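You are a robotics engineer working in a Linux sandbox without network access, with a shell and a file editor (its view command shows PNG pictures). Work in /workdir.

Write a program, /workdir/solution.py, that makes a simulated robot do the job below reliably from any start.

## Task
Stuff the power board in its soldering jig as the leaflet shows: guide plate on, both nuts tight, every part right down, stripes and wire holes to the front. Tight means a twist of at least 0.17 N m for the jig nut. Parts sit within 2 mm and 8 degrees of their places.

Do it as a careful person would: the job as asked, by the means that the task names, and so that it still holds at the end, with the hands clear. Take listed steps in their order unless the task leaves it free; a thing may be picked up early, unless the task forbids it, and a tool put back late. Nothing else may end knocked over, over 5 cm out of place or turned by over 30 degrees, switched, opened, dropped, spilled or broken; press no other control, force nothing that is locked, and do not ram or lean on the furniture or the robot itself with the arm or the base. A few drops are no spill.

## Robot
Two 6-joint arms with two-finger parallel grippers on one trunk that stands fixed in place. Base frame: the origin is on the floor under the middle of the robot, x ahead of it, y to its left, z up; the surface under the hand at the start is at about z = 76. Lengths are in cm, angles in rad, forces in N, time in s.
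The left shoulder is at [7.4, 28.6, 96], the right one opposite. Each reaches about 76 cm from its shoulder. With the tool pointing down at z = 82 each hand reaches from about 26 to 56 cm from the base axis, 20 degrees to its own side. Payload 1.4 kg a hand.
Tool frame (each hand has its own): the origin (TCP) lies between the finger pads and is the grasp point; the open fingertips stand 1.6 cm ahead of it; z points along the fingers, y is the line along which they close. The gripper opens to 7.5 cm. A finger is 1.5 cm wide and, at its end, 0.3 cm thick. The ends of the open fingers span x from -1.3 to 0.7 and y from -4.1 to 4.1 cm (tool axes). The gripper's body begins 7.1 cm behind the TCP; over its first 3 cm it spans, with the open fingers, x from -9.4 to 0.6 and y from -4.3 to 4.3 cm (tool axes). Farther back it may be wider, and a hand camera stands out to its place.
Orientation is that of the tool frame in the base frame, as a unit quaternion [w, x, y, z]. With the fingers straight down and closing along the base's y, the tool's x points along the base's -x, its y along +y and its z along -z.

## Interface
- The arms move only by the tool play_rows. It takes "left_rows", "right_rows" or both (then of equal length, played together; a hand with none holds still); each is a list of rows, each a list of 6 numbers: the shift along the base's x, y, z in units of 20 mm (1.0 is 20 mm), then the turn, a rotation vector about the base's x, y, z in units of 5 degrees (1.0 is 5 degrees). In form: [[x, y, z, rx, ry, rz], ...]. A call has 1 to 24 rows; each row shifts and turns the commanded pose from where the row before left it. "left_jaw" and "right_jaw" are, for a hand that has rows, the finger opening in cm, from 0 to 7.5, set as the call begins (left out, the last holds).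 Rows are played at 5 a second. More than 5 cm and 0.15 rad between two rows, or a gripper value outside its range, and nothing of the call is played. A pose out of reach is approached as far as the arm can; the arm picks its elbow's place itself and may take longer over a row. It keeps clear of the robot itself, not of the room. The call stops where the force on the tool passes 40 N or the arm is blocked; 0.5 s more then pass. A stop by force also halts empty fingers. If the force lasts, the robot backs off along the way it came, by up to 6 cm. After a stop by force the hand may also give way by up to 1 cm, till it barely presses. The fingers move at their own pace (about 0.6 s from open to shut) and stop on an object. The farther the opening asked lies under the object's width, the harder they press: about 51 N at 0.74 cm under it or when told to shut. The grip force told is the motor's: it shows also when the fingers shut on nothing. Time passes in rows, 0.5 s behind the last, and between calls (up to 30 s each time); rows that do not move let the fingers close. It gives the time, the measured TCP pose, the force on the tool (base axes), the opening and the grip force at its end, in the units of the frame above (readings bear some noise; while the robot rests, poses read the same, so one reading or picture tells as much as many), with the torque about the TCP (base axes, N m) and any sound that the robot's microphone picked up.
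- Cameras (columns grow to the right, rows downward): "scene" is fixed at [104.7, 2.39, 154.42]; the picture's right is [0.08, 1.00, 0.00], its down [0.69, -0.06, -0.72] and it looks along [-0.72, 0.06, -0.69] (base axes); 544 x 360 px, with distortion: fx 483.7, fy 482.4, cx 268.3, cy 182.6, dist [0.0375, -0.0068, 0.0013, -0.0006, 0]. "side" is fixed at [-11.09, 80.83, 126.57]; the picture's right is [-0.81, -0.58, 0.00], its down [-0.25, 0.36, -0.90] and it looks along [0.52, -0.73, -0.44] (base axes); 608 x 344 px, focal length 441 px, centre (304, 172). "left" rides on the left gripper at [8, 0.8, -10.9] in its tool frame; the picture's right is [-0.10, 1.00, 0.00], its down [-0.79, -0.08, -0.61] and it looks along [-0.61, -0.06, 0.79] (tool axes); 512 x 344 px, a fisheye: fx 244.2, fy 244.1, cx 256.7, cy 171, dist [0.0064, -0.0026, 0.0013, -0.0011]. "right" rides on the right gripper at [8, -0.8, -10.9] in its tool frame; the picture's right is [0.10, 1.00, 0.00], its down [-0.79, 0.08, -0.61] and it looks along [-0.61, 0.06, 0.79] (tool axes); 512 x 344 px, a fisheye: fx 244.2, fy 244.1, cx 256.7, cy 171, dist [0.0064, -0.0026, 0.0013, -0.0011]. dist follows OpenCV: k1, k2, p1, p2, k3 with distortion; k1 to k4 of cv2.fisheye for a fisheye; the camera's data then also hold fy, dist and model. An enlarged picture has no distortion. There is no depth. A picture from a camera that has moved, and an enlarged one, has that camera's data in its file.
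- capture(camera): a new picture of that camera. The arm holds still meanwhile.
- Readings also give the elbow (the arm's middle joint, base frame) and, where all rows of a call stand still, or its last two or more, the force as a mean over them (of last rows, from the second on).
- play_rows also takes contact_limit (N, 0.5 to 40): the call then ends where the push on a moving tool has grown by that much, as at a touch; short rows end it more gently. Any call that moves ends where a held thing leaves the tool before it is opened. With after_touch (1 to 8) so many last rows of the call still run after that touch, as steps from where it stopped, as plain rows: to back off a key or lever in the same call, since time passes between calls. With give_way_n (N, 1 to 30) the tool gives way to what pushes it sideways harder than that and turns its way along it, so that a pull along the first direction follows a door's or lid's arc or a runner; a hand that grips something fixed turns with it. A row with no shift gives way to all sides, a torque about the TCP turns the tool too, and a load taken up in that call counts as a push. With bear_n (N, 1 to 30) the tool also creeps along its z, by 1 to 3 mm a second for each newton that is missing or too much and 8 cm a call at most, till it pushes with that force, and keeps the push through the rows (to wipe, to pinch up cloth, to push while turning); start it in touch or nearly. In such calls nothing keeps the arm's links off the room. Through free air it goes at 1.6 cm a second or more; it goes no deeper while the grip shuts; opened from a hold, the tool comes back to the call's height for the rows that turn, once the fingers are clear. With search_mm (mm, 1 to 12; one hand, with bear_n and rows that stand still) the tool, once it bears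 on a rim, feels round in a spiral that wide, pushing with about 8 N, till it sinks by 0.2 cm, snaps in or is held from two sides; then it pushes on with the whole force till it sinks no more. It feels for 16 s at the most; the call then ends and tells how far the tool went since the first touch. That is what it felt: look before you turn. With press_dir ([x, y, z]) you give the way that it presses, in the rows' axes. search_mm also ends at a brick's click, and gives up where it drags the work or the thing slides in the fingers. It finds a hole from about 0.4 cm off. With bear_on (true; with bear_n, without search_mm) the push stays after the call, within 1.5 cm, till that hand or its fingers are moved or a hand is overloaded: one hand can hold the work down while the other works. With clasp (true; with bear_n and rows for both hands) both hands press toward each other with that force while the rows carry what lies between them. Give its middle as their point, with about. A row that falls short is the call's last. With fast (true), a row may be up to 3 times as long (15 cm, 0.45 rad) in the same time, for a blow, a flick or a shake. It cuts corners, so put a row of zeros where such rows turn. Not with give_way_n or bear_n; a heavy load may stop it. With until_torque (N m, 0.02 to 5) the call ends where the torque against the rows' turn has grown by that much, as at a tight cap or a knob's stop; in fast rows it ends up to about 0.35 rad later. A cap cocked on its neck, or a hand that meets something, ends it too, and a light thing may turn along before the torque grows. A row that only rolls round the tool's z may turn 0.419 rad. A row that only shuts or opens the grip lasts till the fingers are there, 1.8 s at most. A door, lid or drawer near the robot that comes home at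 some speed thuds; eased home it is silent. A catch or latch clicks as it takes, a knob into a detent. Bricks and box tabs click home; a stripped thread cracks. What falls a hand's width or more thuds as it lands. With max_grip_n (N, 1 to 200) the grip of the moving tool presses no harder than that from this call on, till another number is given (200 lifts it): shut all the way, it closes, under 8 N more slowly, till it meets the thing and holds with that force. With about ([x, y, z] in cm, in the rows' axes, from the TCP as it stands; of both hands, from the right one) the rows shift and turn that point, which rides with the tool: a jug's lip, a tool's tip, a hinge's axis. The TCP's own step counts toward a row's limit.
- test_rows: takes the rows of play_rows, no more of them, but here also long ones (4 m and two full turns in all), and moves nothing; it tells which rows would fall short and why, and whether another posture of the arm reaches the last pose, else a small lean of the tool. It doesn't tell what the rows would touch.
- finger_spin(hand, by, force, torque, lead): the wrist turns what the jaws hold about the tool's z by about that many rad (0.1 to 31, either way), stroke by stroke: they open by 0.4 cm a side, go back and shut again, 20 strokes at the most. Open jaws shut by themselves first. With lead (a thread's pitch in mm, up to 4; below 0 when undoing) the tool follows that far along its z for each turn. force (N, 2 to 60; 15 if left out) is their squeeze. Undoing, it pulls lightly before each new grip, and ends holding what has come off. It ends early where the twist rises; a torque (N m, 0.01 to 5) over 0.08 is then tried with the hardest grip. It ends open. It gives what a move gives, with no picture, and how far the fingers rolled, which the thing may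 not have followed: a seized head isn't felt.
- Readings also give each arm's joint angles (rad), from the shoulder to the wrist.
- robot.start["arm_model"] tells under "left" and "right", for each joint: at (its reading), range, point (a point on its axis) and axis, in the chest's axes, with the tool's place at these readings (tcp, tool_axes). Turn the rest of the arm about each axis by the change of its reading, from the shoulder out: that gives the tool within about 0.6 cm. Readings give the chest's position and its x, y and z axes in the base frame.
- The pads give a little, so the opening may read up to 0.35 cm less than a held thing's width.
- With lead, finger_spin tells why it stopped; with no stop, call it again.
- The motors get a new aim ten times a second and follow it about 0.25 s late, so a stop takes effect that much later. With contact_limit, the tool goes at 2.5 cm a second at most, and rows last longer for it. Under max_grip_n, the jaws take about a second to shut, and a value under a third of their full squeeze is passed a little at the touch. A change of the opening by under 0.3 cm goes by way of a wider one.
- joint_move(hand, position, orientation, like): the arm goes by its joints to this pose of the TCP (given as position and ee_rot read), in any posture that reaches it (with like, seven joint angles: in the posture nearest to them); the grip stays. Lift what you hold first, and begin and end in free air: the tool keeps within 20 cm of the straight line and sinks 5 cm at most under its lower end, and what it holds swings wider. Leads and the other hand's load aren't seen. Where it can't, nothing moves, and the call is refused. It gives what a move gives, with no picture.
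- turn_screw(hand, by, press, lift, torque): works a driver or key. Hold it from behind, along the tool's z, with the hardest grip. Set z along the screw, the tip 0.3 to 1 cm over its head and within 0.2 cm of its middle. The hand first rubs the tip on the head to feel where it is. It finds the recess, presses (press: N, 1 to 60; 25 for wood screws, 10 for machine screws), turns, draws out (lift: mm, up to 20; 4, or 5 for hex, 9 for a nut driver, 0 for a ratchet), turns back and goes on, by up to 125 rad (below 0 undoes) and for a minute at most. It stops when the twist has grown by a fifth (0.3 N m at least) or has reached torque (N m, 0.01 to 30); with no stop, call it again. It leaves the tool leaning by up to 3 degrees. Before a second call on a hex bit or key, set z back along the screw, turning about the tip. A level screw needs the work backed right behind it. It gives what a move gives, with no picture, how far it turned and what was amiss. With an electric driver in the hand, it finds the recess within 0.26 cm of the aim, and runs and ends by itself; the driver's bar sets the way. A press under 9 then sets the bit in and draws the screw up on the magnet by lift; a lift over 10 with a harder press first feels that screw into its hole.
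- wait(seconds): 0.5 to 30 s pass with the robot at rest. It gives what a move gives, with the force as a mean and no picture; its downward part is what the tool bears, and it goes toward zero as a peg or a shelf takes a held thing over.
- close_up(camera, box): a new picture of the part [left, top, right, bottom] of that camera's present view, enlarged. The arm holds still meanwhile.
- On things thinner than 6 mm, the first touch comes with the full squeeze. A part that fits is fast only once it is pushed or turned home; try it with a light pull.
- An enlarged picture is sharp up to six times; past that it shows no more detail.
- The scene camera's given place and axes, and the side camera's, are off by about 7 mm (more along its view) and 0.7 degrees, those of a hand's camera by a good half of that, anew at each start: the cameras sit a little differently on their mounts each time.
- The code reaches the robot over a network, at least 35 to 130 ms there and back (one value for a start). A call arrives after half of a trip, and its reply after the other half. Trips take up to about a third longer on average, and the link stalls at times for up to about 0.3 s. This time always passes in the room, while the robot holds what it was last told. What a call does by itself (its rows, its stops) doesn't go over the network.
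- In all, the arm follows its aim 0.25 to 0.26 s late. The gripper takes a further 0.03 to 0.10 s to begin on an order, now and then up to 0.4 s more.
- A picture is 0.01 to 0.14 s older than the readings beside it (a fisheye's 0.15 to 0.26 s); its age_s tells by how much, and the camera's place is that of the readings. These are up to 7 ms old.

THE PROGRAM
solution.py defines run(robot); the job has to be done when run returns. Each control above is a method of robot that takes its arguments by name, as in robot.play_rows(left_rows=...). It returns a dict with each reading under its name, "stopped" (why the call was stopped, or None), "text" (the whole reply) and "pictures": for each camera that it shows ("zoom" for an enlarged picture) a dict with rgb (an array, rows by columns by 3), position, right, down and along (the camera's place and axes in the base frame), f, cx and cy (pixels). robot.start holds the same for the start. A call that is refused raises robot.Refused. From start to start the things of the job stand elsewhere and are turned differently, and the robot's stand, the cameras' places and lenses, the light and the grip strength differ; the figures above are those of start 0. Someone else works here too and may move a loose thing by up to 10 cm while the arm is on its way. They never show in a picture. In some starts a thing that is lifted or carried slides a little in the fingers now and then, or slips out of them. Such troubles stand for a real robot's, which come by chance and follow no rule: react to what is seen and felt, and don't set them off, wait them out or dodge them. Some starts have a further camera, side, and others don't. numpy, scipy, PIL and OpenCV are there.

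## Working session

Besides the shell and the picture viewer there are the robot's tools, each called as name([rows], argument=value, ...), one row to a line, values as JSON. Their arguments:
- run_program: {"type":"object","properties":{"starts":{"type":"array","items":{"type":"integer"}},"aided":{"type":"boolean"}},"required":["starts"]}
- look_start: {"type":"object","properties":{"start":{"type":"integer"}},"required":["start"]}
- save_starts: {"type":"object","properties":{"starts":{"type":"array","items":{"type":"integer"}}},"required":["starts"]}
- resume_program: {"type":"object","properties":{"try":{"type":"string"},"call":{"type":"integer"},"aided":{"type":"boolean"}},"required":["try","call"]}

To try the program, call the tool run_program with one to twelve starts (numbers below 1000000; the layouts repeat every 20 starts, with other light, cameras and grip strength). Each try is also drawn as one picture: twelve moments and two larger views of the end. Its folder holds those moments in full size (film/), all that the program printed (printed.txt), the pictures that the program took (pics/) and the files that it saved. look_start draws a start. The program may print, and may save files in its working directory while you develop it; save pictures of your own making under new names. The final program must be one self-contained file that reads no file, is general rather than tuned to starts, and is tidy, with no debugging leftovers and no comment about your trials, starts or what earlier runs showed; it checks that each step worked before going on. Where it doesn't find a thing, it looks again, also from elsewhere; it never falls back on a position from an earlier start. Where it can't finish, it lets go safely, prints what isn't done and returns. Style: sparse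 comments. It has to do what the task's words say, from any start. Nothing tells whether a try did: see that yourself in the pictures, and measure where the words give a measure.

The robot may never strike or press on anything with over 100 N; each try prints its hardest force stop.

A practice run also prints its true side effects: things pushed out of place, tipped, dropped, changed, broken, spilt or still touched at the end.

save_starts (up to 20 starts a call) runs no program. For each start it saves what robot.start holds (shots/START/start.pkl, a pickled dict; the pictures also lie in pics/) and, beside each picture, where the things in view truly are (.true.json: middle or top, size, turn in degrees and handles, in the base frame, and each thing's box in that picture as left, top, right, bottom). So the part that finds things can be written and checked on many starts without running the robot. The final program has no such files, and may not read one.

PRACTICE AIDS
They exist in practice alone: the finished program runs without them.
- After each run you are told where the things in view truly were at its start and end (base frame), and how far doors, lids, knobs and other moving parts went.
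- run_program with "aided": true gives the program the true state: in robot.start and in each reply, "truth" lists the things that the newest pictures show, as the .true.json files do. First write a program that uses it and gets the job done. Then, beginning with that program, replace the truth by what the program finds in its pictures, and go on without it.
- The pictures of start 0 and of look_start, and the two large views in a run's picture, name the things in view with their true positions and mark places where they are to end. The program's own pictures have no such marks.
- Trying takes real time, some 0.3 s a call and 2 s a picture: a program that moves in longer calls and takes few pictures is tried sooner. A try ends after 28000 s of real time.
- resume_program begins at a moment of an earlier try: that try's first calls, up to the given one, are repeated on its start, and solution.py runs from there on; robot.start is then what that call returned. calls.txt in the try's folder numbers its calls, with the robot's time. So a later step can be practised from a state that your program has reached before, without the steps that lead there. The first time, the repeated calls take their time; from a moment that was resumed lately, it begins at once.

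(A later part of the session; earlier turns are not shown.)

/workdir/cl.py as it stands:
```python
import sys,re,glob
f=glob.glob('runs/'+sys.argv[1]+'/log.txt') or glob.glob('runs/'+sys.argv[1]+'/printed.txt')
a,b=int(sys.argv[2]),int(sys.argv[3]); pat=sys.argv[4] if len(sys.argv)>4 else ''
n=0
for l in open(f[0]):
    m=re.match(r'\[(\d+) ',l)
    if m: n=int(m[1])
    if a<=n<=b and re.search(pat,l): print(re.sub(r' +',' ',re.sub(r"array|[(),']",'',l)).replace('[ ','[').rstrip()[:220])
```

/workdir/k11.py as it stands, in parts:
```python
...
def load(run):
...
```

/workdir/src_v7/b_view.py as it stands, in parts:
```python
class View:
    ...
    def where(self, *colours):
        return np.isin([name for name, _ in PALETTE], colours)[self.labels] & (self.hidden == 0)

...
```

```bash
cd /workdir; python k11.py 028_start33 right 95 160 | cut -c1-230; python cl.py 028_start33 100 160 | grep -v "anchor True" | cut -c1-140
```

```text
95 follow F q  -547   -82  2046  1130  1590  -594 | dq -1484  -777   714   283  -236 -1424 | true-q     4    86   224  -305    22   -15 | true-mine     9    77   224  -310    11     9 
99 follow F q   941   794  1320   776  1840   816 | dq  1488   876  -726  -354   250  1411 | true-q    19   165    66  -197    28    32 | true-mine     4   141    46  -178    23    -1 
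101 follow F q   943   804  1334   733  1830   830 | dq     2    10    14   -43   -10    14 | true-q    22   176    60  -189    -4    30 | true-mine     8   142    33  -173    13    10 
103 follow F q   946   831  1368   689  1830   838 | dq     3    27    33   -44     0     8 | true-q    22   187    31  -181    -4    27 | true-mine     8   157    20  -163    12    13 
104 settle F q   952   831  1368   687  1830   838 | dq     6     0     0    -2     0     0 | true-q    21   160     8  -178     5    19 | true-mine    13   145    35  -171    13    12 
105 settle F q   952   831  1356   687  1831   838 | dq     0     0   -11     0     1     0 | true-q    17   150    19  -177    29    16 | true-mine    12   142    41  -173    13    12 
106 settle F q   952   831  1356   690  1831   838 | dq     0     0     0     3     0     0 | true-q    15   147    28  -152    21    14 | true-mine    13   143    39  -173    12    12 
107 grip     q   952   831  1356   690  1831   838 | dq     0     0     0     0     0     0 | true-q    14   146    33  -163    17    13 | true-mine    13   144    38  -173    13    12 
108 follow F q   949   751  1232   896  1831   836 | dq    -3   -80  -125   206     0    -2 | true-q     4    47   130  -203    17    -5 | true-mine    13    84   143  -219    13    12 
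110 follow F q   603   918   943  1030  1322  -936 | dq  -346   167  -288   134  -509 -1773 | true-q     4    66   200  -268     0   -10 | true-mine    10    56   180  -249     4    10 
112 follow F q   602   890  1030   938  1330  -952 | dq    -1   -28    87   -92     8   -16 | true-q     3    10   225  -293    37    -4 | true-mine    13    42   176  -250    15     7 
113 settle F q   602   902  1034   933  1343  -941 | dq     0    12     4    -5    13    11 | true-q     8   100   169  -258    33    25 | true-mine    13    63   162  -253    19    12 
114 settle F q   602   902  1034   933  1343  -928 | dq     0     0     0     0     0    14 | true-q    11    76   175  -258    26    24 | true-mine    13    58   168  -252    19    10 
116 dip      q   602   916  1034   933  1343  -928 | dq     0    14     0     0     0     0 | true-q    13   117   147  -242    18    10 | true-mine    13    68   147  -242    18    10 
117 follow   q   604   920  1056   904  1338  -935 | dq     2     4    22   -29    -5    -7 | true-q    17   120   168  -214    -1    12 | true-mine    13    82   124  -232    17    11 
118 follow   q   650   970   960  1030  1863  1070 | dq    46    50   -96   126   525  2005 | true-q    26   148    61  -136    30    26 | true-mine    13   125    28  -125    16    13 
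119 follow   q   650   969   955  1034  1871  1078 | dq     0    -1    -5     4     8     7 | true-q    26     7   145  -218    33    19 | true-mine    13    93    91  -155    18    13 
120 follow   q   651   969   955  1034  1871  1078 | dq     1     0     0     0     0     0 | true-q    26    41   140  -204    -4   -11 | true-mine    13   103    73  -148    18    12 
121 grip     q   653   969   955  1037  1871  1076 | dq     2     0     0     3     0    -2 | true-q    17    75   100  -175     6     3 | true-mine    13   106    66  -144    17    12 
122 follow F q   605   931  1030   938  1312 -1122 | dq   -48   -38    75   -99  -559 -2197 | true-q    -1   111   164  -251    -5   -11 | true-mine    11    72   142  -244    12    10 
124 settle F q   602   931  1046   938  1312 -1128 | dq    -3     0    16     0     0    -7 | true-q    -3    91   171  -260     3    -6 | true-mine     8    71   146  -235    11     7 
125 grip     q   602   931  1050   935  1312 -1130 | dq     0     0     3    -3     0    -2 | true-q     2    76   167  -249     7     3 | true-mine     7    66   159  -240    11     9 
126 follow   q   651   965   979  1006  1865  1042 | dq    49    34   -70    71   553  2173 | true-q    18   135    66  -145    25    46 | true-mine     5    90   102  -174     5     9 
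127 grip     q   651   965   976  1023  1868  1056 | dq     0     0    -3    17     3    14 | true-q    12   109    94  -181    13    14 | true-mine     5    87   109  -178     6     9 
128 follow F q   600   931  1042   949  1314 -1126 | dq   -51   -34    66   -74  -554 -2183 | true-q    -2   116   150  -248    -8    -8 | true-mine     7    73   145  -233    11     9 
130 settle F q   600   931  1046   947  1307 -1126 | dq     0     0     4    -2    -7     0 | true-q     3    93   167  -269    -3     1 | true-mine     8    71   136  -234     9     9 
131 settle F q   600   931  1052   933  1311 -1126 | dq     0     0     5   -14     4     0 | true-q     5    82   173  -274    29     4 | true-mine     8    71   143  -234    13     8 
132 settle F q   600   931  1070   919  1311 -1126 | dq     0     0    18   -14     0     0 | true-q     6    76   162  -266    21     6 | true-mine     8    71   147  -247    13     8 
133 grip     q   600   931  1070   911  1313 -1126 | dq     0     0     1    -8     2     0 | true-q     7    71   158  -251    15     7 | true-mine     8    68   151  -250    13     8 
134 follow   q   657  1016   904  1069  1873  1054 | dq    57    85  -166   158   560  2180 | true-q    19   128    67  -156    34    46 | true-mine     9   129    18  -116    17    12 
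135 grip     q   657  1017   878  1095  1880  1070 | dq     0     1   -26    26     7    17 | true-q    14   122    78  -167    19    12 | true-mine     9   123    28  -122    18    11 
136 follow F q   600   937  1028   944  1315 -1124 | dq   -57   -80   149  -151  -565 -2194 | true-q    -1   111   160  -254    -8   -12 | true-mine     7    72   140  -244    12     9 
138 settle F q   600   937  1042   944  1312 -1124 | dq     0     0    15     0    -3    -1 | true-q     4    90   165  -260    -7    -2 | true-mine     8    70   144  -239     9     6 
139 grip     q   600   937  1044   938  1312 -1126 | dq     0     0     2    -6     0    -2 | true-q     6    75   163  -248     1     4 | true-mine     8    65   155  -243     9     6 
140 follow   q   655   986   948  1034  1870  1052 | dq    55    49   -96    96   558  2178 | true-q    18   126    73  -155    28    42 | true-mine     9   107    63  -148    13     8 
141 grip     q   655   986   946  1044  1873  1066 | dq     0     0    -2    10     3    14 | true-q    14   112    79  -166    18    11 | true-mine    10   102    72  -153    13     8 
142 follow F q   600   936  1030   952  1312 -1134 | dq   -55   -50    84   -92  -561 -2199 | true-q    -1   114   157  -253    -8    -5 | true-mine     8    72   141  -236     9     6 
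144 settle F q   600   936  1036   952  1312 -1134 | dq     0     0     5     0     0     0 | true-q     4    92   173  -270     1    27 | true-mine     9    71   141  -238     9     9 
145 settle F q   600   936  1052   938  1312 -1130 | dq     0     0    16   -14     0     4 | true-q     6    81   169  -272     5    26 | true-mine     9    71   148  -238     9     9 
146 grip     q   600   936  1052   932  1312 -1130 | dq     0     0     0    -6     0     0 | true-q     7    72   166  -257     7    18 | true-mine     9    67   156  -250     9    10 
147 follow   q   657   984   953  1028  1875  1050 | dq    57    48   -98    96   563  2179 | true-q    20   139    54  -145    28    48 | true-mine    11   116    48  -139    17    13 
148 grip     q   657   984   944  1042  1878  1066 | dq     0     0    -9    14     3    16 | true-q    16   123    70  -161    20    15 | true-mine    11   111    58  -144    17    13 
149 follow F q   602   937  1038   938  1309 -1120 | dq   -55   -47    93  -104  -569 -2185 | true-q    -2   115   152  -247    -5   -14 | true-mine     8    74   142  -243     8    10 
151 settle F q   602   937  1038   938  1313 -1126 | dq     0     0     0     0     4    -7 | true-q     2    92   169  -254    32     2 | true-mine     7    71   139  -233    11     5 
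152 settle F q   602   937  1056   938  1316 -1126 | dq     0     0    19     0     3     0 | true-q     5    81   162  -244    33    -2 | true-mine     7    70   140  -233    15    17 
153 settle F q   602   934  1035   943  1316 -1126 | dq     0    -3   -21     5     0     0 | true-q     6    65   157  -254    24    -8 | true-mine     7    57   165  -244    15    17 
154 grip     q   602   934  1028   957  1316 -1126 | dq     0     0    -7    14     0     0 | true-q     6    61   170  -263    20     5 | true-mine     7    57   169  -243    15    17 
155 follow   q   639   899  1082   851  1742   456 | dq    37   -35    53  -106   426  1583 | true-q     3    -2     3    -3     3     2 | true-mine   -20  -109   148  -204  -139  -623 _rows {'fast': True} ['stopped in row 9 (righ
156 grip     q   639   897  1090   836  1729   388 | dq     0    -2     9   -15   -13   -68 | true-q     3     0    -6    12    16    70 | true-mine     3    -2     3    -3     3     2 
157 follow F q   600   961  1000   980  1288 -1221 | dq   -39    64   -91   144  -441 -1609 | true-q    -7    17    48   -48     5    79 | true-mine     1    -1     1    -2    -3     2 
159 settle F q   600   961  1000  1046  1288 -1221 | dq     0     0     0    66     0     0 | true-q    -3     1    22   -43    29   107 | true-mine     2   -16    -2     0    -3     2 
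160 settle F q   596   961   988  1019  1288 -1208 | dq    -4     0   -11   -27     0    12 | true-q    -7    -7    21   -75    37   117 | true-mine     2   -15    -2    -1    -2     2 
[100 186s] observe right [0.07 0.03 -0. 0.06 -0.06 -0.01] 215
[100 186s] sight_small nut [[3. -10.33 -1.51 0. 0. 0. ]]
[101 187s] go right [35.93 6.99 80.73] miss [-0.42 -0.13 -0.38 -0.54 0.47 0.1 ]
[102 187s] observe right [-0.01 -0.18 -0.17 -0.3 0.19 -0.06] 182
[102 187s] sight_small nut [[2.99 -10.34 -1.48 0. 0. 0. ]]
[103 189s] go right [35.92 6.99 79.15] miss [-0.05 0.36 0.17 0.35 -0.23 0.43]
[106 192s] settle True 3 [-0.03 -0.1 -0.1 -0.09 0.16 0.08]
[107 194s] grip 0 2.38 51.7
[108 196s] go right [35.95 7.09 85.88] miss [-0.06 -0.09 0.1 0.03 -0. 0.04]
[109 196s] load nut True [-0. -0.02 -0.17 0.16 -0.22 -0. ] 0.82 63
[110 200s] go right [48.89 -1.46 85.88] miss [0.11 -0.02 0.04 0.05 -1.31 0.28]
[111 200s] load nut True [0. 0.11 -0.09 -0.19 -0.14 0. ] 0.86 62
[111 200s] observe right [-0.06 0.3 0.01 0.41 0.21 -0.06] 245
[112 202s] go right [49.01 -1.47 84.2 ] miss [-0.1 -0.27 -0.8 -0.44 0.12 -0.43]
[114 204s] settle True 2 [-0. 0.02 -0.12 0.56 -0.5 1.1 ]
[115 204s] load nut False [0. 0. -0.01 -0.16 -0.16 0. ] 0.86 62
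[115 204s] observe right [-0.05 0.02 -0.13 -0.08 0.1 -0.02] 235
[116 206s] dip 1.4
[117 209s] bear 6 F [7.2 3.1 6.1] Tz 0.06 None
[118 215s] bear 12 F [-8.7 -10.2 -1.4] Tz 0.11 None
[119 216s] bear 1 F [8.1 3.7 -7. ] Tz 0.08 None
[119 216s] held_off [0.13 0.32 -0.04 -0.11 -1. -0.73]
[120 218s] bear 1 F [4.8 1.2 -5. ] Tz -0.07 None
[121 218s] grip 5.6 5.56 0.1
[122 221s] bear 8 F [-1. -0.5 3.1] Tz -0.11 None
[123 221s] observe right [-0.03 0.11 0.11 0.24 -0.15 0.05] 305
[124 223s] settle True 1 [0.08 -0.07 -0.14 -0.24 0.31 -0.14]
[124 223s] regrip 1.9453276806828512
[125 224s] grip 2.1 2.32 13.1
[126 226s] bear 9 F [-9.7 -8.8 -0.3] Tz 0.1 None
[126 226s] twist 125 np.float64124.0451027939111 0.1 13.1
[127 227s] grip 5.6 5.62 0.0
[128 230s] bear 8 F [-3. -1. 1.3] Tz -0.1 None
[129 230s] observe right [0.07 0.11 0.19 0.27 -0.28 0.03] 302
[132 233s] settle False 3 [0.13 0.1 0.31 -0.25 0.26 0.1 ]
[132 233s] regrip 1.9127013720521973
[133 235s] grip 2.1 2.44 20.6
[134 238s] bear 9 F [-11. -11. 0.] Tz 0.14 None
[134 238s] twist 125 np.float64124.04656204184556 0.14 20.1
[135 238s] grip 5.6 5.65 0.1
[136 241s] bear 8 F [-1.8 -0.6 1.9] Tz -0.1 None
[137 241s] observe right [0.05 0.09 0.07 0.18 -0.19 0.03] 314
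[138 242s] settle True 1 [0.06 0.04 -0.04 -0.09 0.08 0.22]
[138 242s] regrip 1.884960771946126
[139 244s] grip 2.1 2.36 15.4
[140 247s] bear 9 F [-9.3 -10.5 -0.1] Tz 0.13 None
[140 247s] twist 125 np.float64124.01554669452088 0.13 14.8
[141 248s] grip 5.6 5.63 0.1
[142 250s] bear 8 F [-0.2 1.3 3.6] Tz -0.11 None
[143 250s] observe right [0.03 0.05 0.06 0.14 -0.1 0.08] 300
[145 253s] settle True 2 [0.14 0.12 0.1 -0.04 0.03 -0.09]
[145 253s] regrip 1.8446096539391164
[146 254s] grip 2.1 2.41 19.9
[147 257s] bear 9 F [-9.3 -8.9 0.3] Tz 0.13 None
[147 257s] twist 125 np.float64124.02518676845489 0.13 19.6
[148 258s] grip 5.6 5.61 0.0
[149 261s] bear 8 F [-0.7 0. 3.3] Tz -0.09 None
[150 261s] observe right [0.04 0.09 0.1 0.17 -0.14 0.1 ] 297
[153 264s] settle False 3 [-0.15 -0.16 -0.47 -0.32 0.78 -0.04]
[153 264s] regrip 1.8138343530873016
[154 265s] grip 2.1 2.32 11.1
[155 268s] CALL play_rows {fast: True} [stopped in row 9 right hand: the held thing left the tool; the commanded pose is now the measured on
[155 268s] bear 9 F [8.2 7.1 2.7] Tz -0.11 stopped in row 9 right hand: the held thing left the tool; the commanded pose is now the measured
[155 268s] twist 125 np.float6490.92092341141549 -0.11 0.1
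[156 269s] grip 5.6 5.61 0.2
[157 271s] bear 6 F [-2. -0.9 1.7] Tz -0.09 None
[158 271s] observe right [0.02 0.01 -0.01 -0.01 -0.03 0.01] 288
```

```bash
cd /workdir; cat > k14.py <<'EOF'
import pickle,numpy as np,collections,sys
from numpy.linalg import norm,inv
np.set_printoptions(precision=1,suppress=True,linewidth=200)
D=[d for d in pickle.load(open('slack.pkl','rb')) if not d['run'].endswith('33')]; groups=collections.defaultdict(list)
for d in D: groups[d['run'],d['side']].append(d)
BAND=np.array([7.5,28.5,18,18,16,16])*1e-3; SC=np.array([1.0,2.5,2.5,1.8,1.8,1.8])*1e-3
def sim(sm=(3,6,8,7,3,3),L=1.0,k=2.2,kt=0.012,s0=0.3,sf=0.12,stop=1.5,lag=0,base=0.0,qf=0.004,bandv=BAND):
    sm=np.array(sm)*1e-3; out=[]
    for key,g in groups.items():
        x=np.r_[np.zeros(12),bandv]; P=np.diag(np.r_[np.zeros(6),sm**2,(sf*bandv)**2]); K=inv(g[0]['G']); P[:6,:6]=K@np.diag((s0*bandv)**2)@K.T
        for d in g:
            kept=np.exp(-norm(d['dq'])/L-base); F=np.r_[np.ones(6),[kept]*6,np.ones(6)]
            x=x*F; P=P*np.outer(F,F)+np.diag(np.r_[[1e-5]*3,[1e-8]*3,(1-kept**2)*sm**2,(qf*bandv)**2])
            if d['stop']:
                x[:6]=0; K=inv(d['G']); P[:6]=0; P[:,:6]=0; P[:6,:6]=K@np.diag((stop*bandv*(1,1,1,1,1,2))**2)@K.T
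            if not d['free']: continue
            way=np.sign(d['mine']); ran=d['dq']*way>0.003; sc=np.r_[1,0.1+d['reach']/44.5,1,1,1,1]
            H=np.c_[-d['G'],np.eye(6),np.diag(way*sc)]; e=d['true']-H@x-lag*np.clip(d['dq'],-0.5,0.5)
            out.append((np.where(ran,e,np.nan),np.where(ran,d['mine']-way*d['band'],np.nan),norm(d['dq']),d['dq'],way,d))
            if ran.any():
                H=H[ran]; R=np.diag(((k*SC)**2+(kt*d['dq'])**2)[ran]); S=H@P@H.T+R; G=P@H.T@inv(S); x=x+G@e[ran]; P=P-G@S@G.T
    return out
def rep(name,out,old=False):
    E=np.array([o[1 if old else 0] for o in out])*1000; t=np.array([o[2] for o in out])
    print(name.ljust(30),*['%s rms %s'%(n,np.sqrt(np.nanmean(np.minimum(E[m]**2,900),0))) for n,m in (('small',t<0.05),('mid',(t>=0.05)&(t<0.4)),('big',t>=0.4))])
if __name__=='__main__':
    o=sim(); rep('old',o,True); rep('new',o)
    for kw in (dict(L=0.4),dict(L=3),dict(k=3.5),dict(k=1.5),dict(kt=0.03),dict(kt=0.004),dict(sm=(2,3,4,4,2,2)),dict(sm=(4,9,12,10,5,5)),dict(s0=0.1),dict(lag=0.01),dict(base=0.05)):
        rep(str(kw),sim(**kw))
EOF
time python k14.py
```

```text
old                            small rms [ 3.5  5.7 11.6  9.1  7.   4.3] mid rms [3.7 6.9 9.5 9.3 4.2 3.7] big rms [ 4.3 11.5 10.5 10.8  6.6  6.4]
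new                            small rms [3.2 5.4 9.8 8.2 4.9 4.1] mid rms [3.4 6.1 9.  9.2 4.  3.6] big rms [ 3.8  8.4 11.6 10.2  5.7  5. ]
{'L': 0.4}                     small rms [3.2 5.4 9.9 8.  4.8 4.1] mid rms [3.5 6.3 9.1 9.  4.  3.7] big rms [ 3.8  8.4 11.8 10.2  5.6  5. ]
{'L': 3}                       small rms [3.3 5.3 9.7 8.2 4.9 4.1] mid rms [3.5 6.1 8.9 9.2 4.1 3.5] big rms [ 3.8  8.3 11.5 10.2  5.8  5. ]
{'k': 3.5}                     small rms [3.4 5.9 9.7 8.  4.9 4.2] mid rms [3.5 6.4 9.  9.  4.1 3.8] big rms [ 3.8  8.4 11.7 10.2  5.7  5. ]
{'k': 1.5}                     small rms [ 3.2  5.1 10.1  8.2  4.9  4.1] mid rms [3.4 6.1 9.  9.3 4.  3.5] big rms [ 3.8  8.4 11.6 10.3  5.7  5.1]
{'kt': 0.03}                   small rms [3.1 5.5 9.8 8.  4.8 4.2] mid rms [3.5 6.3 9.  9.4 4.2 3.8] big rms [ 3.9  8.5 11.8 10.3  5.7  5.1]
{'kt': 0.004}                  small rms [3.4 5.4 9.8 8.2 5.  4.1] mid rms [3.3 6.1 9.  8.9 3.9 3.4] big rms [ 3.7  8.3 11.5 10.2  5.6  4.9]
{'sm': (2, 3, 4, 4, 2, 2)}     small rms [3.2 5.9 9.7 8.  4.8 4.2] mid rms [3.5 6.4 9.  9.1 4.1 3.7] big rms [ 3.8  8.4 11.6 10.1  5.6  5. ]
{'sm': (4, 9, 12, 10, 5, 5)}   small rms [ 3.2  5.2 10.1  8.3  5.   4.1] mid rms [3.4 6.1 9.1 9.2 3.9 3.5] big rms [ 3.8  8.4 11.7 10.3  5.8  5.1]
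{'s0': 0.1}                    small rms [3.2 5.5 9.8 8.  4.8 4.1] mid rms [3.4 6.2 8.9 9.1 4.  3.6] big rms [ 3.8  8.5 11.8 10.3  5.6  5.1]
{'lag': 0.01}                  small rms [3.6 5.6 9.9 8.3 5.1 4.1] mid rms [3.9 6.3 8.9 9.  4.  3.7] big rms [ 6.   9.3 12.  10.2  5.8  5.5]
{'base': 0.05}                 small rms [3.2 5.4 9.8 8.  4.8 4.1] mid rms [3.4 6.2 9.  9.1 4.  3.6] big rms [ 3.8  8.3 11.6 10.2  5.6  5. ]
real	0m19.749s
user	0m19.755s
sys	0m0.092s
```

```bash
cd /workdir; ls; wc -l src/*.py; cat build.py
```

```text
B009.pkl
D009.pkl
J009.pkl
R009.pkl
T_board.pkl
T_boardB.pkl
T_jig.pkl
T_plate.pkl
T_plateB.pkl
a1.py
a10.py
a11.py
a12.py
a13.py
a14.py
a15.py
a16.py
a17.py
a2.py
a3.py
a4.py
a5.py
a6.py
a7.py
a8.py
a9.py
an1.py
an2.py
an3.py
an4.py
b1.py
b2.py
b3.py
b4.py
b5.py
b6.py
build.py
c1.py
c2.py
c3.py
c4.py
c5.py
c6.py
c7.py
c8.py
cl.py
corr.pkl
crop.py
crop2.py
d1.py
d2.py
d3.py
d4.py
dev.py
e1.py
e10.py
e11.py
e12.py
e2.py
e3.py
e4.py
e5.py
e6.py
e7.py
e8.py
e9.py
err3.pkl
f1.py
f2.py
f3.py
f4.py
f5.py
f6.py
fing.pkl
g1.py
g2.py
h1.py
h2.py
h3.py
harness.py
ins.py
jigviews.pkl
k1.py
k10.py
k11.py
k12.py
k13.py
k14.py
k2.py
k3.py
k4.py
k5.py
k6.py
k7.py
k8.py
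k9.py
kin.py
m1.py
m2.py
m3.py
m4.py
m5.py
m6.py
mock.py
mont.py
mv.py
ov.py
pics
plot.py
r1.py
raw.py
reach.py
reach2.py
reg.pkl
runs
s1.py
s2.py
shots
slack.pkl
solution.py
src
src_v1
src_v2
src_v3
src_v4
src_v5
src_v6
src_v7
start0
tr.py
v
vis0.py
x1.py
x2.py
x3.py
x4.py
x5.py
  141 src/a_geom.py
  347 src/a_look.py
  126 src/b_view.py
  357 src/c_arm.py
  599 src/d_job.py
 1570 total
import sys,glob
src=''.join(open(f).read() for f in sorted(glob.glob('/workdir/src/*.py')))
if len(sys.argv)>1:
    src+=open('/workdir/harness.py').read()+'\n'+open(sys.argv[1]).read()
compile(src,'s','exec'); open('/workdir/solution.py','w').write(src)
```

```bash
cd /workdir; cat src/a_geom.py; cat src/a_look.py
```

```text
import copy
import itertools

import cv2
import numpy as np
from numpy.linalg import inv, norm
from scipy.spatial.transform import Rotation

DOWN = np.diag([-1.0, 1.0, -1.0])


def rot(vector):
    return cv2.Rodrigues(np.array(vector, float))[0]


def rotvec(R):
    return Rotation.from_matrix(R).as_rotvec()


def rx(degrees):
    return rot([np.radians(degrees), 0, 0])


def ry(degrees):
    return rot([0, np.radians(degrees), 0])


def rz(degrees):
    return rot([0, 0, np.radians(degrees)])


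def pose(p=(0, 0, 0), R=np.eye(3)):
    T = np.eye(4)
    T[:3, :3], T[:3, 3] = R, p
    return T


def nudge(v):
    return pose(v[:3], rot(v[3:]))


def gap(A, B):
    """Shift and turn that take pose A to pose B, in A's axes."""
    D = inv(A) @ B
    return np.r_[D[:3, 3], rotvec(D[:3, :3])]


def offset(A, B):
    """The gap in cm and degrees."""
    return gap(A, B) * np.r_[1, 1, 1, np.degrees([1, 1, 1])]


def apply(T, X):
    return np.asarray(X, float) @ T[:3, :3].T + T[:3, 3]


def raised(T, height):
    return pose((0, 0, height)) @ T


def levelled(T):
    return pose(T[:3, 3], rz(yaw_of(T)))


def apart(A, B):
    return norm(A[:2, 3] - B[:2, 3])


def yaw_of(T):
    return np.degrees(np.arctan2(T[1, 0] - T[0, 1], T[0, 0] + T[1, 1]))


def tilt_of(T):
    return np.degrees(np.arccos(np.clip(T[2, 2], -1, 1)))


# An edge model has a row for each point: place, tangent, and the sign of the step in brightness toward the
# tangent's right as seen from the camera (0 if unknown). Outlines run so that their right is outward.
# A sign of size COLOUR stands for a step in how much a pixel has of the thing's colour.
COLOUR = 2


def signed(edges, sign):
    return np.c_[edges[:, :6], np.full(len(edges), sign)]


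def line(a, b, n, sign=0):
    a, b = np.array(a, float), np.array(b, float)
    t = (np.arange(n)[:, None] + 1) / (n + 1)
    return np.c_[a + (b - a) * t, np.tile(np.r_[(b - a) / norm(b - a), sign], (n, 1))]


def corners(x, y, w, h, z):
    return np.array([(x + i * w / 2, y + j * h / 2, z) for i, j in ((-1, -1), (1, -1), (1, 1), (-1, 1))])


def outline(x, y, w, h, z, sign=0, step=0.3):
    c = corners(x, y, w, h, z)
    return np.vstack([line(c[i - 1], c[i], max(2, int(norm(c[i] - c[i - 1]) / step)), sign) for i in range(4)])


def ring(x, y, r, z, sign=0, n=24):
    a = np.arange(n) * 2 * np.pi / n
    return np.c_[x + r * np.cos(a), y + r * np.sin(a), z + 0 * a, -np.sin(a), np.cos(a), 0 * a, sign + 0 * a]


def facing(edges, eye):
    """Which points of a level outline belong to a wall that the eye sees from outside."""
    return ((eye[:2] - edges[:, :2]) * np.c_[edges[:, 4], -edges[:, 3]]).sum(1) > 0


def lowered(edges, depth):
    return edges - np.outer(np.broadcast_to(depth, len(edges)), [0, 0, 1, 0, 0, 0, 0])


def unblocked(edges, eye, blocks):
    """The points that the eye sees past some upright blocks, each given as (x, y, length, width, top)."""
    bounds = np.array([[(x - w / 2 - 0.15, y - h / 2 - 0.15, -1), (x + w / 2 + 0.15, y + h / 2 + 0.15, top + 0.1)]
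                       for x, y, w, h, top in blocks])
    X = edges[:, None, None, :3]
    t = (bounds - X) / (eye - X + 1e-9)
    enter, leave = t.min(2).max(2), t.max(2).min(2)
    return edges[~((enter < leave) & (leave > 0)).any(1)]


def prism(eye, w, h, top, foot, round_=False, step=0.15):
    """Silhouette of an upright block or cylinder, and the edges inside it."""
    if round_:
        rim = ring(0, 0, w / 2, top, n=int(np.pi * w / step))
        half = np.arccos(min(w / 2 / norm(eye[:2]), 1))
        posts = [(w / 2 * np.cos(a), w / 2 * np.sin(a)) for a in np.arctan2(eye[1], eye[0]) + np.array([-half, half])]
        sides = [line((*posts[0], top), (*posts[0], foot), 10), line((*posts[1], foot), (*posts[1], top), 10)]
    else:
        rim = outline(0, 0, w, h, top, step=step)
        c = corners(0, 0, w, h, top)
        seen = [eye[0] < -w / 2, eye[1] < -h / 2, eye[0] > w / 2, eye[1] > h / 2]
        down = np.array([0, 0, foot - top])
        sides = [line(*((c[i], c[i] + down) if seen[(i + 1) % 4] else (c[i] + down, c[i])), 10)
                 for i in range(4) if seen[i] != seen[(i + 1) % 4]]
    near = facing(rim, eye)
    return np.vstack([lowered(rim, near * (top - foot))] + sides), rim[near]


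# Colours relative to the fingers' grey: red against green, yellow against blue, brightness.
PALETTE = [("grey", (-0.05, -0.07, 0.19)), ("grey", (-0.03, -0.05, 0.28)), ("grey", (-0.04, -0.03, 0.08)),
           ("black", (0.0, 0.0, -0.03)), ("black", (0.0, 0.05, -0.15)), ("black", (0.15, 0.05, -0.1)),
           ("bench", (-0.27, 0.0, 0.06)), ("bench", (-0.2, 0.05, -0.05)),
           ("green", (-0.55, 0.0, 0.15)), ("green", (-0.9, 0.05, 0.1)), ("green", (-0.3, -0.02, 0.22)),
           ("green", (-0.55, 0.2, 0.05)),
           ("khaki", (0.03, 0.25, 0.22)), ("khaki", (0.04, 0.3, 0.12)),
           ("brown", (0.3, 0.2, 0.05)), ("brown", (0.38, 0.3, -0.05)), ("brown", (0.2, 0.12, 0.08)),
           ("pink", (0.18, 0.05, 0.23)), ("pink", (0.25, 0.12, 0.18)),
           ("red", (1.05, 0.55, 0.1)), ("orange", (0.75, 0.73, 0.15)),
           ("yellow", (0.24, 0.75, 0.17)),
           ("blue", (-0.25, -0.65, 0.1)), ("blue", (-0.05, -0.35, 0.03))]

# The inner edge, tip and outer edge of a finger in tool axes, y measured from its pad.
FINGER = [((-2.29, 0.01, -0.43), (-0.55, 0, 1.6), 10), ((-0.55, 0, 1.6), (0.45, 0, 1.6), 6),
          ((0.48, 0.02, 1.67), (0.55, 0.17, 1.67), 3), ((0.6, 0.305, 1.42), (0.58, 0.84, -1.48), 10)]
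FINGER_HULLS = [[(0.65, 0.3, 1.67), (0.5, 0, 1.67), (-0.55, 0, 1.6), (-2.3, 0, -0.4), (0.8, 0.75, -1.5), (0.8, 0, -1.5)],
                [(-2.3, 0, -0.4), (0.8, 0.75, -1.5), (0.8, 0, -1.5), (1.1, 2.6, -5), (1.1, 2.6, -7), (1.1, 0, -7), (-7, 0.2, -6)]]
GRIPPER_BODY = [(x, y, z) for x in (-9, 1.0) for y in (-5.5, 5.5) for z in (-6.9, -9)]
PAD = np.array([-0.2, 0, 1.2])


def finger_edges(opening):
    left = [line(*[np.multiply(p, (1, -1, 1)) - (0, opening / 2, 0) for p in (b, a)], n, 1) for a, b, n in FINGER]
    right = [line(*[np.add(p, (0, opening / 2, 0)) for p in (a, b)], n, 1) for a, b, n in FINGER]
    return np.vstack(left + right) * [1, 1, 1, 1, 1, 1, -1]


def hold(point, lean):
    """A grasp in a thing's axes: the fingers close along its length and the camera is at its front."""
    return pose(point, rz(90) @ ry(-lean) @ DOWN)


def inside(x, y, cx, cy, w, h):
    return (abs(x - cx) < w / 2) & (abs(y - cy) < h / 2)


# The kit. Each thing's axes: x along its length, -y to its front, z up.

WINDOWS = {
    "two-way terminal": [(-7.2, -5.1)],
    "three-way terminal": [(-2.4, -5.1), (2.4, -5.1), (7.2, -5.1)],
    "relay": [(-8.0, -2.2), (-4.4, -2.2), (4.4, -2.2), (8.0, -2.2)],
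    "small capacitor": [(4.4, 1.0), (7.8, 1.0)],
    "film capacitor": [(-8.0, 0.6), (-4.2, 0.6)],
    "ring choke": [(-2.0, 4.8)],
    "transformer": [(-7.2, 4.0)],
    "large capacitor": [(3.0, 4.5), (7.4, 4.5)],
}
SIZES = {"two-way terminal": (1.8, 1.4, 2.1), "three-way terminal": (2.4, 1.4, 2.1), "relay": (2.0, 1.6, 2.1),
         "small capacitor": (1.6, 1.6, 2.5), "film capacitor": (2.6, 1.2, 2.2), "ring choke": (2.8, 1.6, 3.3),
         "transformer": (4.2, 3.5, 3.1), "large capacitor": (2.5, 2.5, 3.5), "nut": (2.4, 2.4, 0.8)}
ROUND = ("small capacitor", "large capacitor")
STUDS = [(11.4, 1.8), (-11.4, 0.0)]
SINK = (0.0, 1.2, 3.4, 1.4)
HANDLE = (0.0, -2.0, 3.0, 1.4)
# Heights above the guide plate's top, once that is on.
BOARD_TOP, FOAM_TOP, MAT_TOP, TIGHT_NUT_TOP = -0.7, -2.2, -2.7, 1.36


class Large:
    cell, extent, levels, enough = 0.3, 15.5, (0,), 0.2
    hang, place = 3.0, None

    def image(self, view):
        return view.contrast(*self.colours)

    def hide(self, view, T):
        view.hide(T, self.rim[:, :3], 4)
        x, y, w, h, top = self.blocks[0]
        view.hide(T, np.vstack([corners(x, y, w, h, 0), corners(x, y, w, h, top)]))

    def match(self, view, T, slack, level=False):
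        """Refines a pose that is within about slack cm of the thing's. Gives None if the thing isn't there."""
        turn = 0.03 * slack + 0.005
        spread = np.r_[[slack] * 3, [0.003 if level else turn] * 2, turn]
        reach = min(20.0, slack * view.f / max(T[2, 3], 10))
        guesses = [T]
        if reach > 5:
            guesses.append(view.fit(T, self.border, spread, np.geomspace(reach, 4, 4), self.image(view) * 30)[0])
        T, _ = max((view.fit(T, self.edges, spread, (4, 2.5, 1.5, 1.5), view.redness) for T in guesses), key=lambda fit: fit[1])
        T, share = view.fit(T, self.edges, (1, 1, 1, 0.03, 0.03, 0.03) if level else spread, (1.5,), view.redness)
        view.covariance = view.covariance * self.doubt ** 2
        return T if share > 0.6 and view.points > 40 else None

    def match_held(self, view, T, pad=None):
        seen = self.match(view, T, 0.5)
        return self.match(view, T, 2.0) if seen is None else seen

    def seek(self, view, centre, radius, yaws):
        """Searches a view for the thing lying level near a point."""
        for height in (0, 1.5, -1.5):
            fits, turns = [], (0, 180)[:1 + (np.ptp(yaws) > 180)]
            for T, turn in itertools.product(view.scan(self, centre + (0, 0, height), radius, yaws)[:1], turns):
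                fit = self.match(view, view.world @ T @ pose(R=rz(turn)), 2.0)
                if fit is not None:
                    fits.append((view.points, fit))
            if fits:
                return self.match(view, max(fits, key=lambda f: f[0])[1], 0.3)
        return None


class Plate(Large):
    name, colours, doubt = "guide plate", ("khaki",), 2
    length, grasp = HANDLE[2], hold((*HANDLE[:2], 2.3), 0)
    openings = [(x, y, SIZES[k][0] + 0.08, SIZES[k][1] + 0.08, k in ROUND) for k in WINDOWS for x, y in WINDOWS[k]]
    openings.append((0.0, 1.2, 3.78, 1.78, False))
    rims = np.vstack([ring(x, y, w / 2, 0, 1) if round_ else outline(x, y, w, h, 0, 1) for x, y, w, h, round_ in openings])
    rim = outline(0, 0, 24.4, 13.4, 0, -1, 0.6)

    def __init__(self):
        self.blocks = [(*HANDLE, 2.2)]

    def edges(self, eye):
        return unblocked(np.vstack([self.rims, lowered(self.rim, 0.4 * facing(self.rim, eye))]), eye, self.blocks)

    def border(self, eye):
        rim = signed(self.rim, -COLOUR)
        return unblocked(np.vstack([signed(self.rims[::2], COLOUR), rim, rim]), eye, self.blocks)

    def stencil(self, x, y):
        holes = np.any([inside(x, y, *o[:4]) for o in self.openings], axis=0)
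        return 2.0 * (inside(x, y, 0, 0, 24.4, 13.4) & ~holes) - inside(x, y, 0, 0, 25.4, 14.4)


class Board(Large):
    name, colours, doubt = "board", ("green",), 2
    length, grasp = SINK[2], hold((*SINK[:2], 2.7), 6)
    legs = {"two-way terminal": [(-0.4, 0), (0.4, 0)], "three-way terminal": [(-0.75, 0), (0, 0), (0.75, 0)],
            "relay": corners(0, 0, 1.2, 0.8, 0)[:, :2], "small capacitor": [(0, -0.375), (0, 0.375)],
            "film capacitor": [(-1, 0), (1, 0)], "ring choke": corners(0, 0, 1.8, 0.8, 0)[:, :2],
            "transformer": corners(0, 0, 2.0, 2.5, 0)[:, :2], "large capacitor": [(0, -0.5), (0, 0.5)]}
    pads = np.vstack([ring(x + i, y + j, 0.23, 0, -1, 6) for k, pins in legs.items() for x, y in WINDOWS[k] for i, j in pins])
    rim = outline(0, 0, 20, 13, 0)
    blocks = [(*SINK, 2.6)]

    def edges(self, eye):
        return unblocked(np.vstack([self.pads, lowered(self.rim, 0.16 * facing(self.rim, eye))]), eye, self.blocks)

    def border(self, eye):
        return signed(self.rim, -COLOUR)

    def stencil(self, x, y):
        return 2.0 * (inside(x, y, 0, 0, 20, 13) & ~inside(x, y, *SINK)) - inside(x, y, 0, 0, 22, 15)


class Jig(Large):
    name, colours, doubt = "jig", ("brown",), 5
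    rim = outline(0, 0, 24.96, 14.96, 0)
    label = np.vstack([outline(0, -7.15, 6, 0.5, 0, -1, 0.2), line((3, -7.3, 0), (3, -7, 0), 14, -1),
                       line((-3, -7, 0), (-3, -7.3, 0), 14, -1)])

    def edges(self, eye):
        return np.vstack([signed(self.rim[~facing(self.rim, eye + (0, -2, 0))], -COLOUR), self.label])

    def border(self, eye):
        foot = lowered(self.rim, 1.7 * facing(self.rim, eye))
        return np.vstack([signed(foot[::2], -COLOUR), signed(self.label[-28:], COLOUR)])

    def stencil(self, x, y):
        frame = inside(x, y, 0, 0, 25, 15) & ~inside(x, y, 0, 0, 19.4, 12.4) & ~inside(x, y, 0, -7.15, 6, 0.6)
        return 2.0 * frame - (inside(x, y, 0, 0, 27, 17) & ~inside(x, y, 0, 0, 16, 9))


class Block:
    """A small thing, gripped at a depth below its top. Its origin is the middle of its top."""
    cell, enough, round_ = 0.1, 0.5, False
    yaws, yaw_spread, likely = np.arange(-75, 76, 15), 0.15, (24, 0, 0)

    def __init__(self, name, depth, *colours):
        self.name, self.depth, self.colours = name, depth, colours
        self.length, self.width, self.height = SIZES[name]
        self.extent = np.hypot(self.length, self.width) / 2 + 0.5
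        self.levels, self.hang, self.rests = (0, -self.height), self.height + 0.7, FOAM_TOP + self.height

    def piece(self, view, T):
        """One of this kind, as it was just fitted to a view."""
        piece = copy.copy(self)
        piece.place, piece.points, piece.sure = levelled(inv(view.world) @ T), view.points, view.share > 0.75
        return piece

    def pinch(self, lean):
        """A grasp whose fingertips reach about equally deep at any lean."""
        return hold((0, 0, 0.7 * np.sin(np.radians(lean - 12)) - self.depth), lean) @ pose(-PAD)

    def hide(self, view, T):
        top = ring(0, 0, self.length / 2, 0, n=12)[:, :3] if self.round_ else corners(0, 0, self.length, self.width, 0)
        view.hide(T, np.vstack([top, top - (0, 0, self.height + 0.5)]))

    def image(self, view):
        return view.contrast(*self.colours)

    def stencil(self, x, y):
        return 2.0 * inside(x, y, 0, 0, self.length, self.width) - inside(x, y, 0, 0, self.length + 0.8, self.width + 0.8)

    def border(self, eye):
        return signed(prism(eye, self.length, self.width, 0, -self.height, self.round_)[0], -COLOUR)

    def edges(self, eye):
        return np.vstack(prism(eye, self.length - 0.04, self.width - 0.04, -0.01, 0.01 - self.height))

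    def marked(self, view, T):
        """Whether the colours tell it from other things of a like outline."""
        return True

    def fit(self, view, T, spread, sunk=0.0):
        """Refines a pose, of which the lowest cm may be sunk out of sight. Gives None if the thing isn't there."""
        def shown(model):
            return lambda eye: (lambda edges: edges[edges[:, 2] > sunk - self.height - 0.1])(model(eye))

        prior, colour, pixels, slack = T, view.contrast(*self.colours) * 30, view.f / max(T[2, 3], 5), max(spread[:2])
        if slack > 0.3:
            T, _ = view.fit(T, shown(self.border), spread, np.geomspace(max(slack * pixels, 3), 3, 3), colour)
        T, share = view.fit(T, shown(self.edges), spread, (max(0.2 * pixels, 3), 3, 2, 1.5), colour, 3, prior)
        return T if share > 0.65 and view.points > 20 else None

    def match(self, view, T, slack, height=0.4):
        T = self.fit(view, T, (slack, slack, height, 0.002, 0.002, self.yaw_spread))
        return T if T is not None and self.marked(view, T) else None

    def match_held(self, view, T, pad=None):
        """Refines its pose in the hand. Given the point that the pads hold, it may have slid or turned about that."""
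        turn = self.yaw_spread if self.round_ else 0.008
        best = self.fit(view, T, (0.1, 0.2, 0.12, 0.008, 0.006, turn))
        points = 0 if best is None else view.points
        for pitch in () if pad is None or best is not None and view.share > 0.85 else (0, -12, 12):
            seen = self.fit(view, T @ pose(pad, rx(pitch)) @ pose(-pad), (0.2, 0.4, 0.5, 0.04, 0.015, turn))
            if seen is not None and view.share > 0.75 and view.points > 1.15 * points:
                if norm(apply(seen, pad) - apply(T, pad)) < 0.9:
                    best, points = seen, view.points
        return best


class Terminal(Block):
    """A block with wire holes in its front."""

    def __init__(self, name, depth, holes, *colours):
        super().__init__(name, depth, *colours)
        front = pose((0, -self.width / 2, 0), rx(90))
        rims = np.vstack([outline(x, -0.7, 0.4, 0.56, 0, 1, 0.14) for x in holes])
        self.holes = np.c_[apply(front, rims[:, :3]), rims[:, 3:6] @ front[:3, :3].T, rims[:, 6]]
        self.spots = np.array([[(x, -self.width / 2, z) for x in holes] for z in (-0.7, -1.5)])

    def shows_front(self, eye):
        return bool(eye[1] < -0.3 * norm(eye))

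    def edges(self, eye):
        body = prism(eye, self.length - 0.04, self.width - 0.04, -0.01, 0.06 - self.height)
        return np.vstack([*body] + [self.holes] * self.shows_front(eye))

    def marked(self, view, T):
        holes, wall = view.sample(view.project(T, self.spots))[..., 1]
        return not self.shows_front(inv(T)[:3, 3]) or (holes < 0.85 * wall).all()


class Choke(Block):
    enough = 0.35
    MIDDLE, CORE, WINDING = np.array([0, 0, -1.4]), 0.75, 0.45

    def __init__(self, *args):
        super().__init__(*args)
        self.levels = (-0.7, -1.6)

    def stencil(self, x, y):
        return 2.0 * inside(x, y, 0, 0, 2.2, 1.0) - inside(x, y, 0, 0, 3.2, 2.0)

    def border(self, eye):
        return self.edges(eye)

    def edges(self, eye):
        base = signed(prism(eye, self.length - 0.03, self.width - 0.04, -2.33, 0.01 - self.height)[0], 1)
        toward = (eye - base[:, :3]) / norm(eye - base[:, :3], axis=1, keepdims=True)
        passing = base[:, None, :3] + toward[:, None] * np.arange(0, 4, 0.2)[:, None] - self.MIDDLE
        base = base[(np.hypot(norm(passing[..., ::2], axis=2) - self.CORE, passing[..., 1]) > 0.65).all(1)]
        a = np.radians(np.arange(-20, 201, 8))
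        out, along = np.c_[np.cos(a), 0 * a, np.sin(a)], np.c_[-np.sin(a), 0 * a, np.cos(a)]
        core = self.MIDDLE + self.CORE * out
        side = np.cross(along, eye - core)
        side *= np.sign((side * out).sum(1, keepdims=True)) / norm(side, axis=1, keepdims=True)
        return np.vstack([base, np.c_[core + self.WINDING * side, np.cross(eye - core, side), np.full(len(a), -COLOUR)]])

    def marked(self, view, T):
        return view.share_of(T, line((-1.3, -0.8, -2.5), (1.3, -0.8, -2.5), 12), "black", "bench", "brown") > 0.6


class Can(Block):
    """An upright capacitor with a bright top in a dark rim, and a stripe down its front."""
    round_, enough, yaws = True, 0.3, np.zeros(1)

    def __init__(self, name, depth, disc, stripe, *colours):
        super().__init__(name, depth, *colours)
        self.disc, self.stripe, self.levels = disc, stripe, (0,)

    def image(self, view):
        brightness = np.log(view.smooth[..., 0] + 10)
        bright = np.clip(5 * (brightness - cv2.GaussianBlur(brightness, (0, 0), 5)), -1, 1)
        return np.where(view.where("grey", "blue", "black"), bright, 0)

    def stencil(self, x, y):
        r = np.hypot(x, y)
        return 1.0 * (abs(r - self.disc + 0.2) < 0.15) - (abs(r - (self.disc + self.length / 2) / 2) < 0.09)

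    def border(self, eye):
        disc = ring(0, 0, self.disc, 0, -1, 40)
        return disc[(disc[:, 1] > 0) | (abs(disc[:, 0]) > self.stripe + 0.05)]

    def edges(self, eye):
        r = self.length / 2
        rim = ring(0, 0, r - 0.02, -0.05, 1, 40)
        x, y = self.stripe, -np.sqrt(r ** 2 - self.stripe ** 2)
        stripe = [line((-x, y, -0.3), (-x, y, -self.height), 12, -1), line((x, y, -self.height), (x, y, -0.3), 12, -1),
                  line((-x, y, -self.height), (x, y, -self.height), 6, -1)]
        return np.vstack([self.border(eye), rim[~facing(rim, eye)]] + stripe * int(eye[1] < -abs(eye[0]) / 2))

    def marked(self, view, T):
        wall = np.vstack([ring(0, 0, self.length / 2, z) for z in (-0.3, -0.7, -1.1)])
        wall = wall[facing(wall, inv(T)[:3, 3]) & (abs(wall[:, 0]) > self.stripe + 0.1)]
        return view.share_of(T, np.vstack([wall, ring(0, 0, self.disc + 0.1, 0)]), *self.colours) > 0.3


class Knurled(Block):
    round_, yaws, yaw_spread, likely = True, np.zeros(1), 0.002, (-2, -7, 0)

    def __init__(self, *args):
        super().__init__(*args)
        self.hang, self.rests = 2.2, MAT_TOP + 1.2

    def stencil(self, x, y):
        r = np.hypot(x, y)
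        return 2.0 * (r < 1.2) - (r < 1.6)

    def edges(self, eye):
        top, foot = ring(0, 0, 1.228, -0.05, n=48), ring(0, 0, 1.246, -0.86, n=48)
        return np.vstack([top, foot[facing(foot, eye)], ring(0, 0, 0.316, 0, 1)])


NUT = Knurled("nut", 0.25, "yellow", "khaki")
PARTS = [Terminal("two-way terminal", 0.68, (-0.41, 0.41), "grey"),
         Terminal("three-way terminal", 0.68, (-0.74, 0, 0.74), "green", "bench"),
         Block("relay", 0.68, "orange", "red"),
         Can("small capacitor", 0.95, 0.587, 0.305, "blue"),
         Block("film capacitor", 0.78, "yellow"),
         Choke("ring choke", 1.3, "orange", "yellow", "red"),
         Block("transformer", 0.9, "blue"),
         Can("large capacitor", 1.1, 1.04, 0.48, "black", "brown", "bench")]
```

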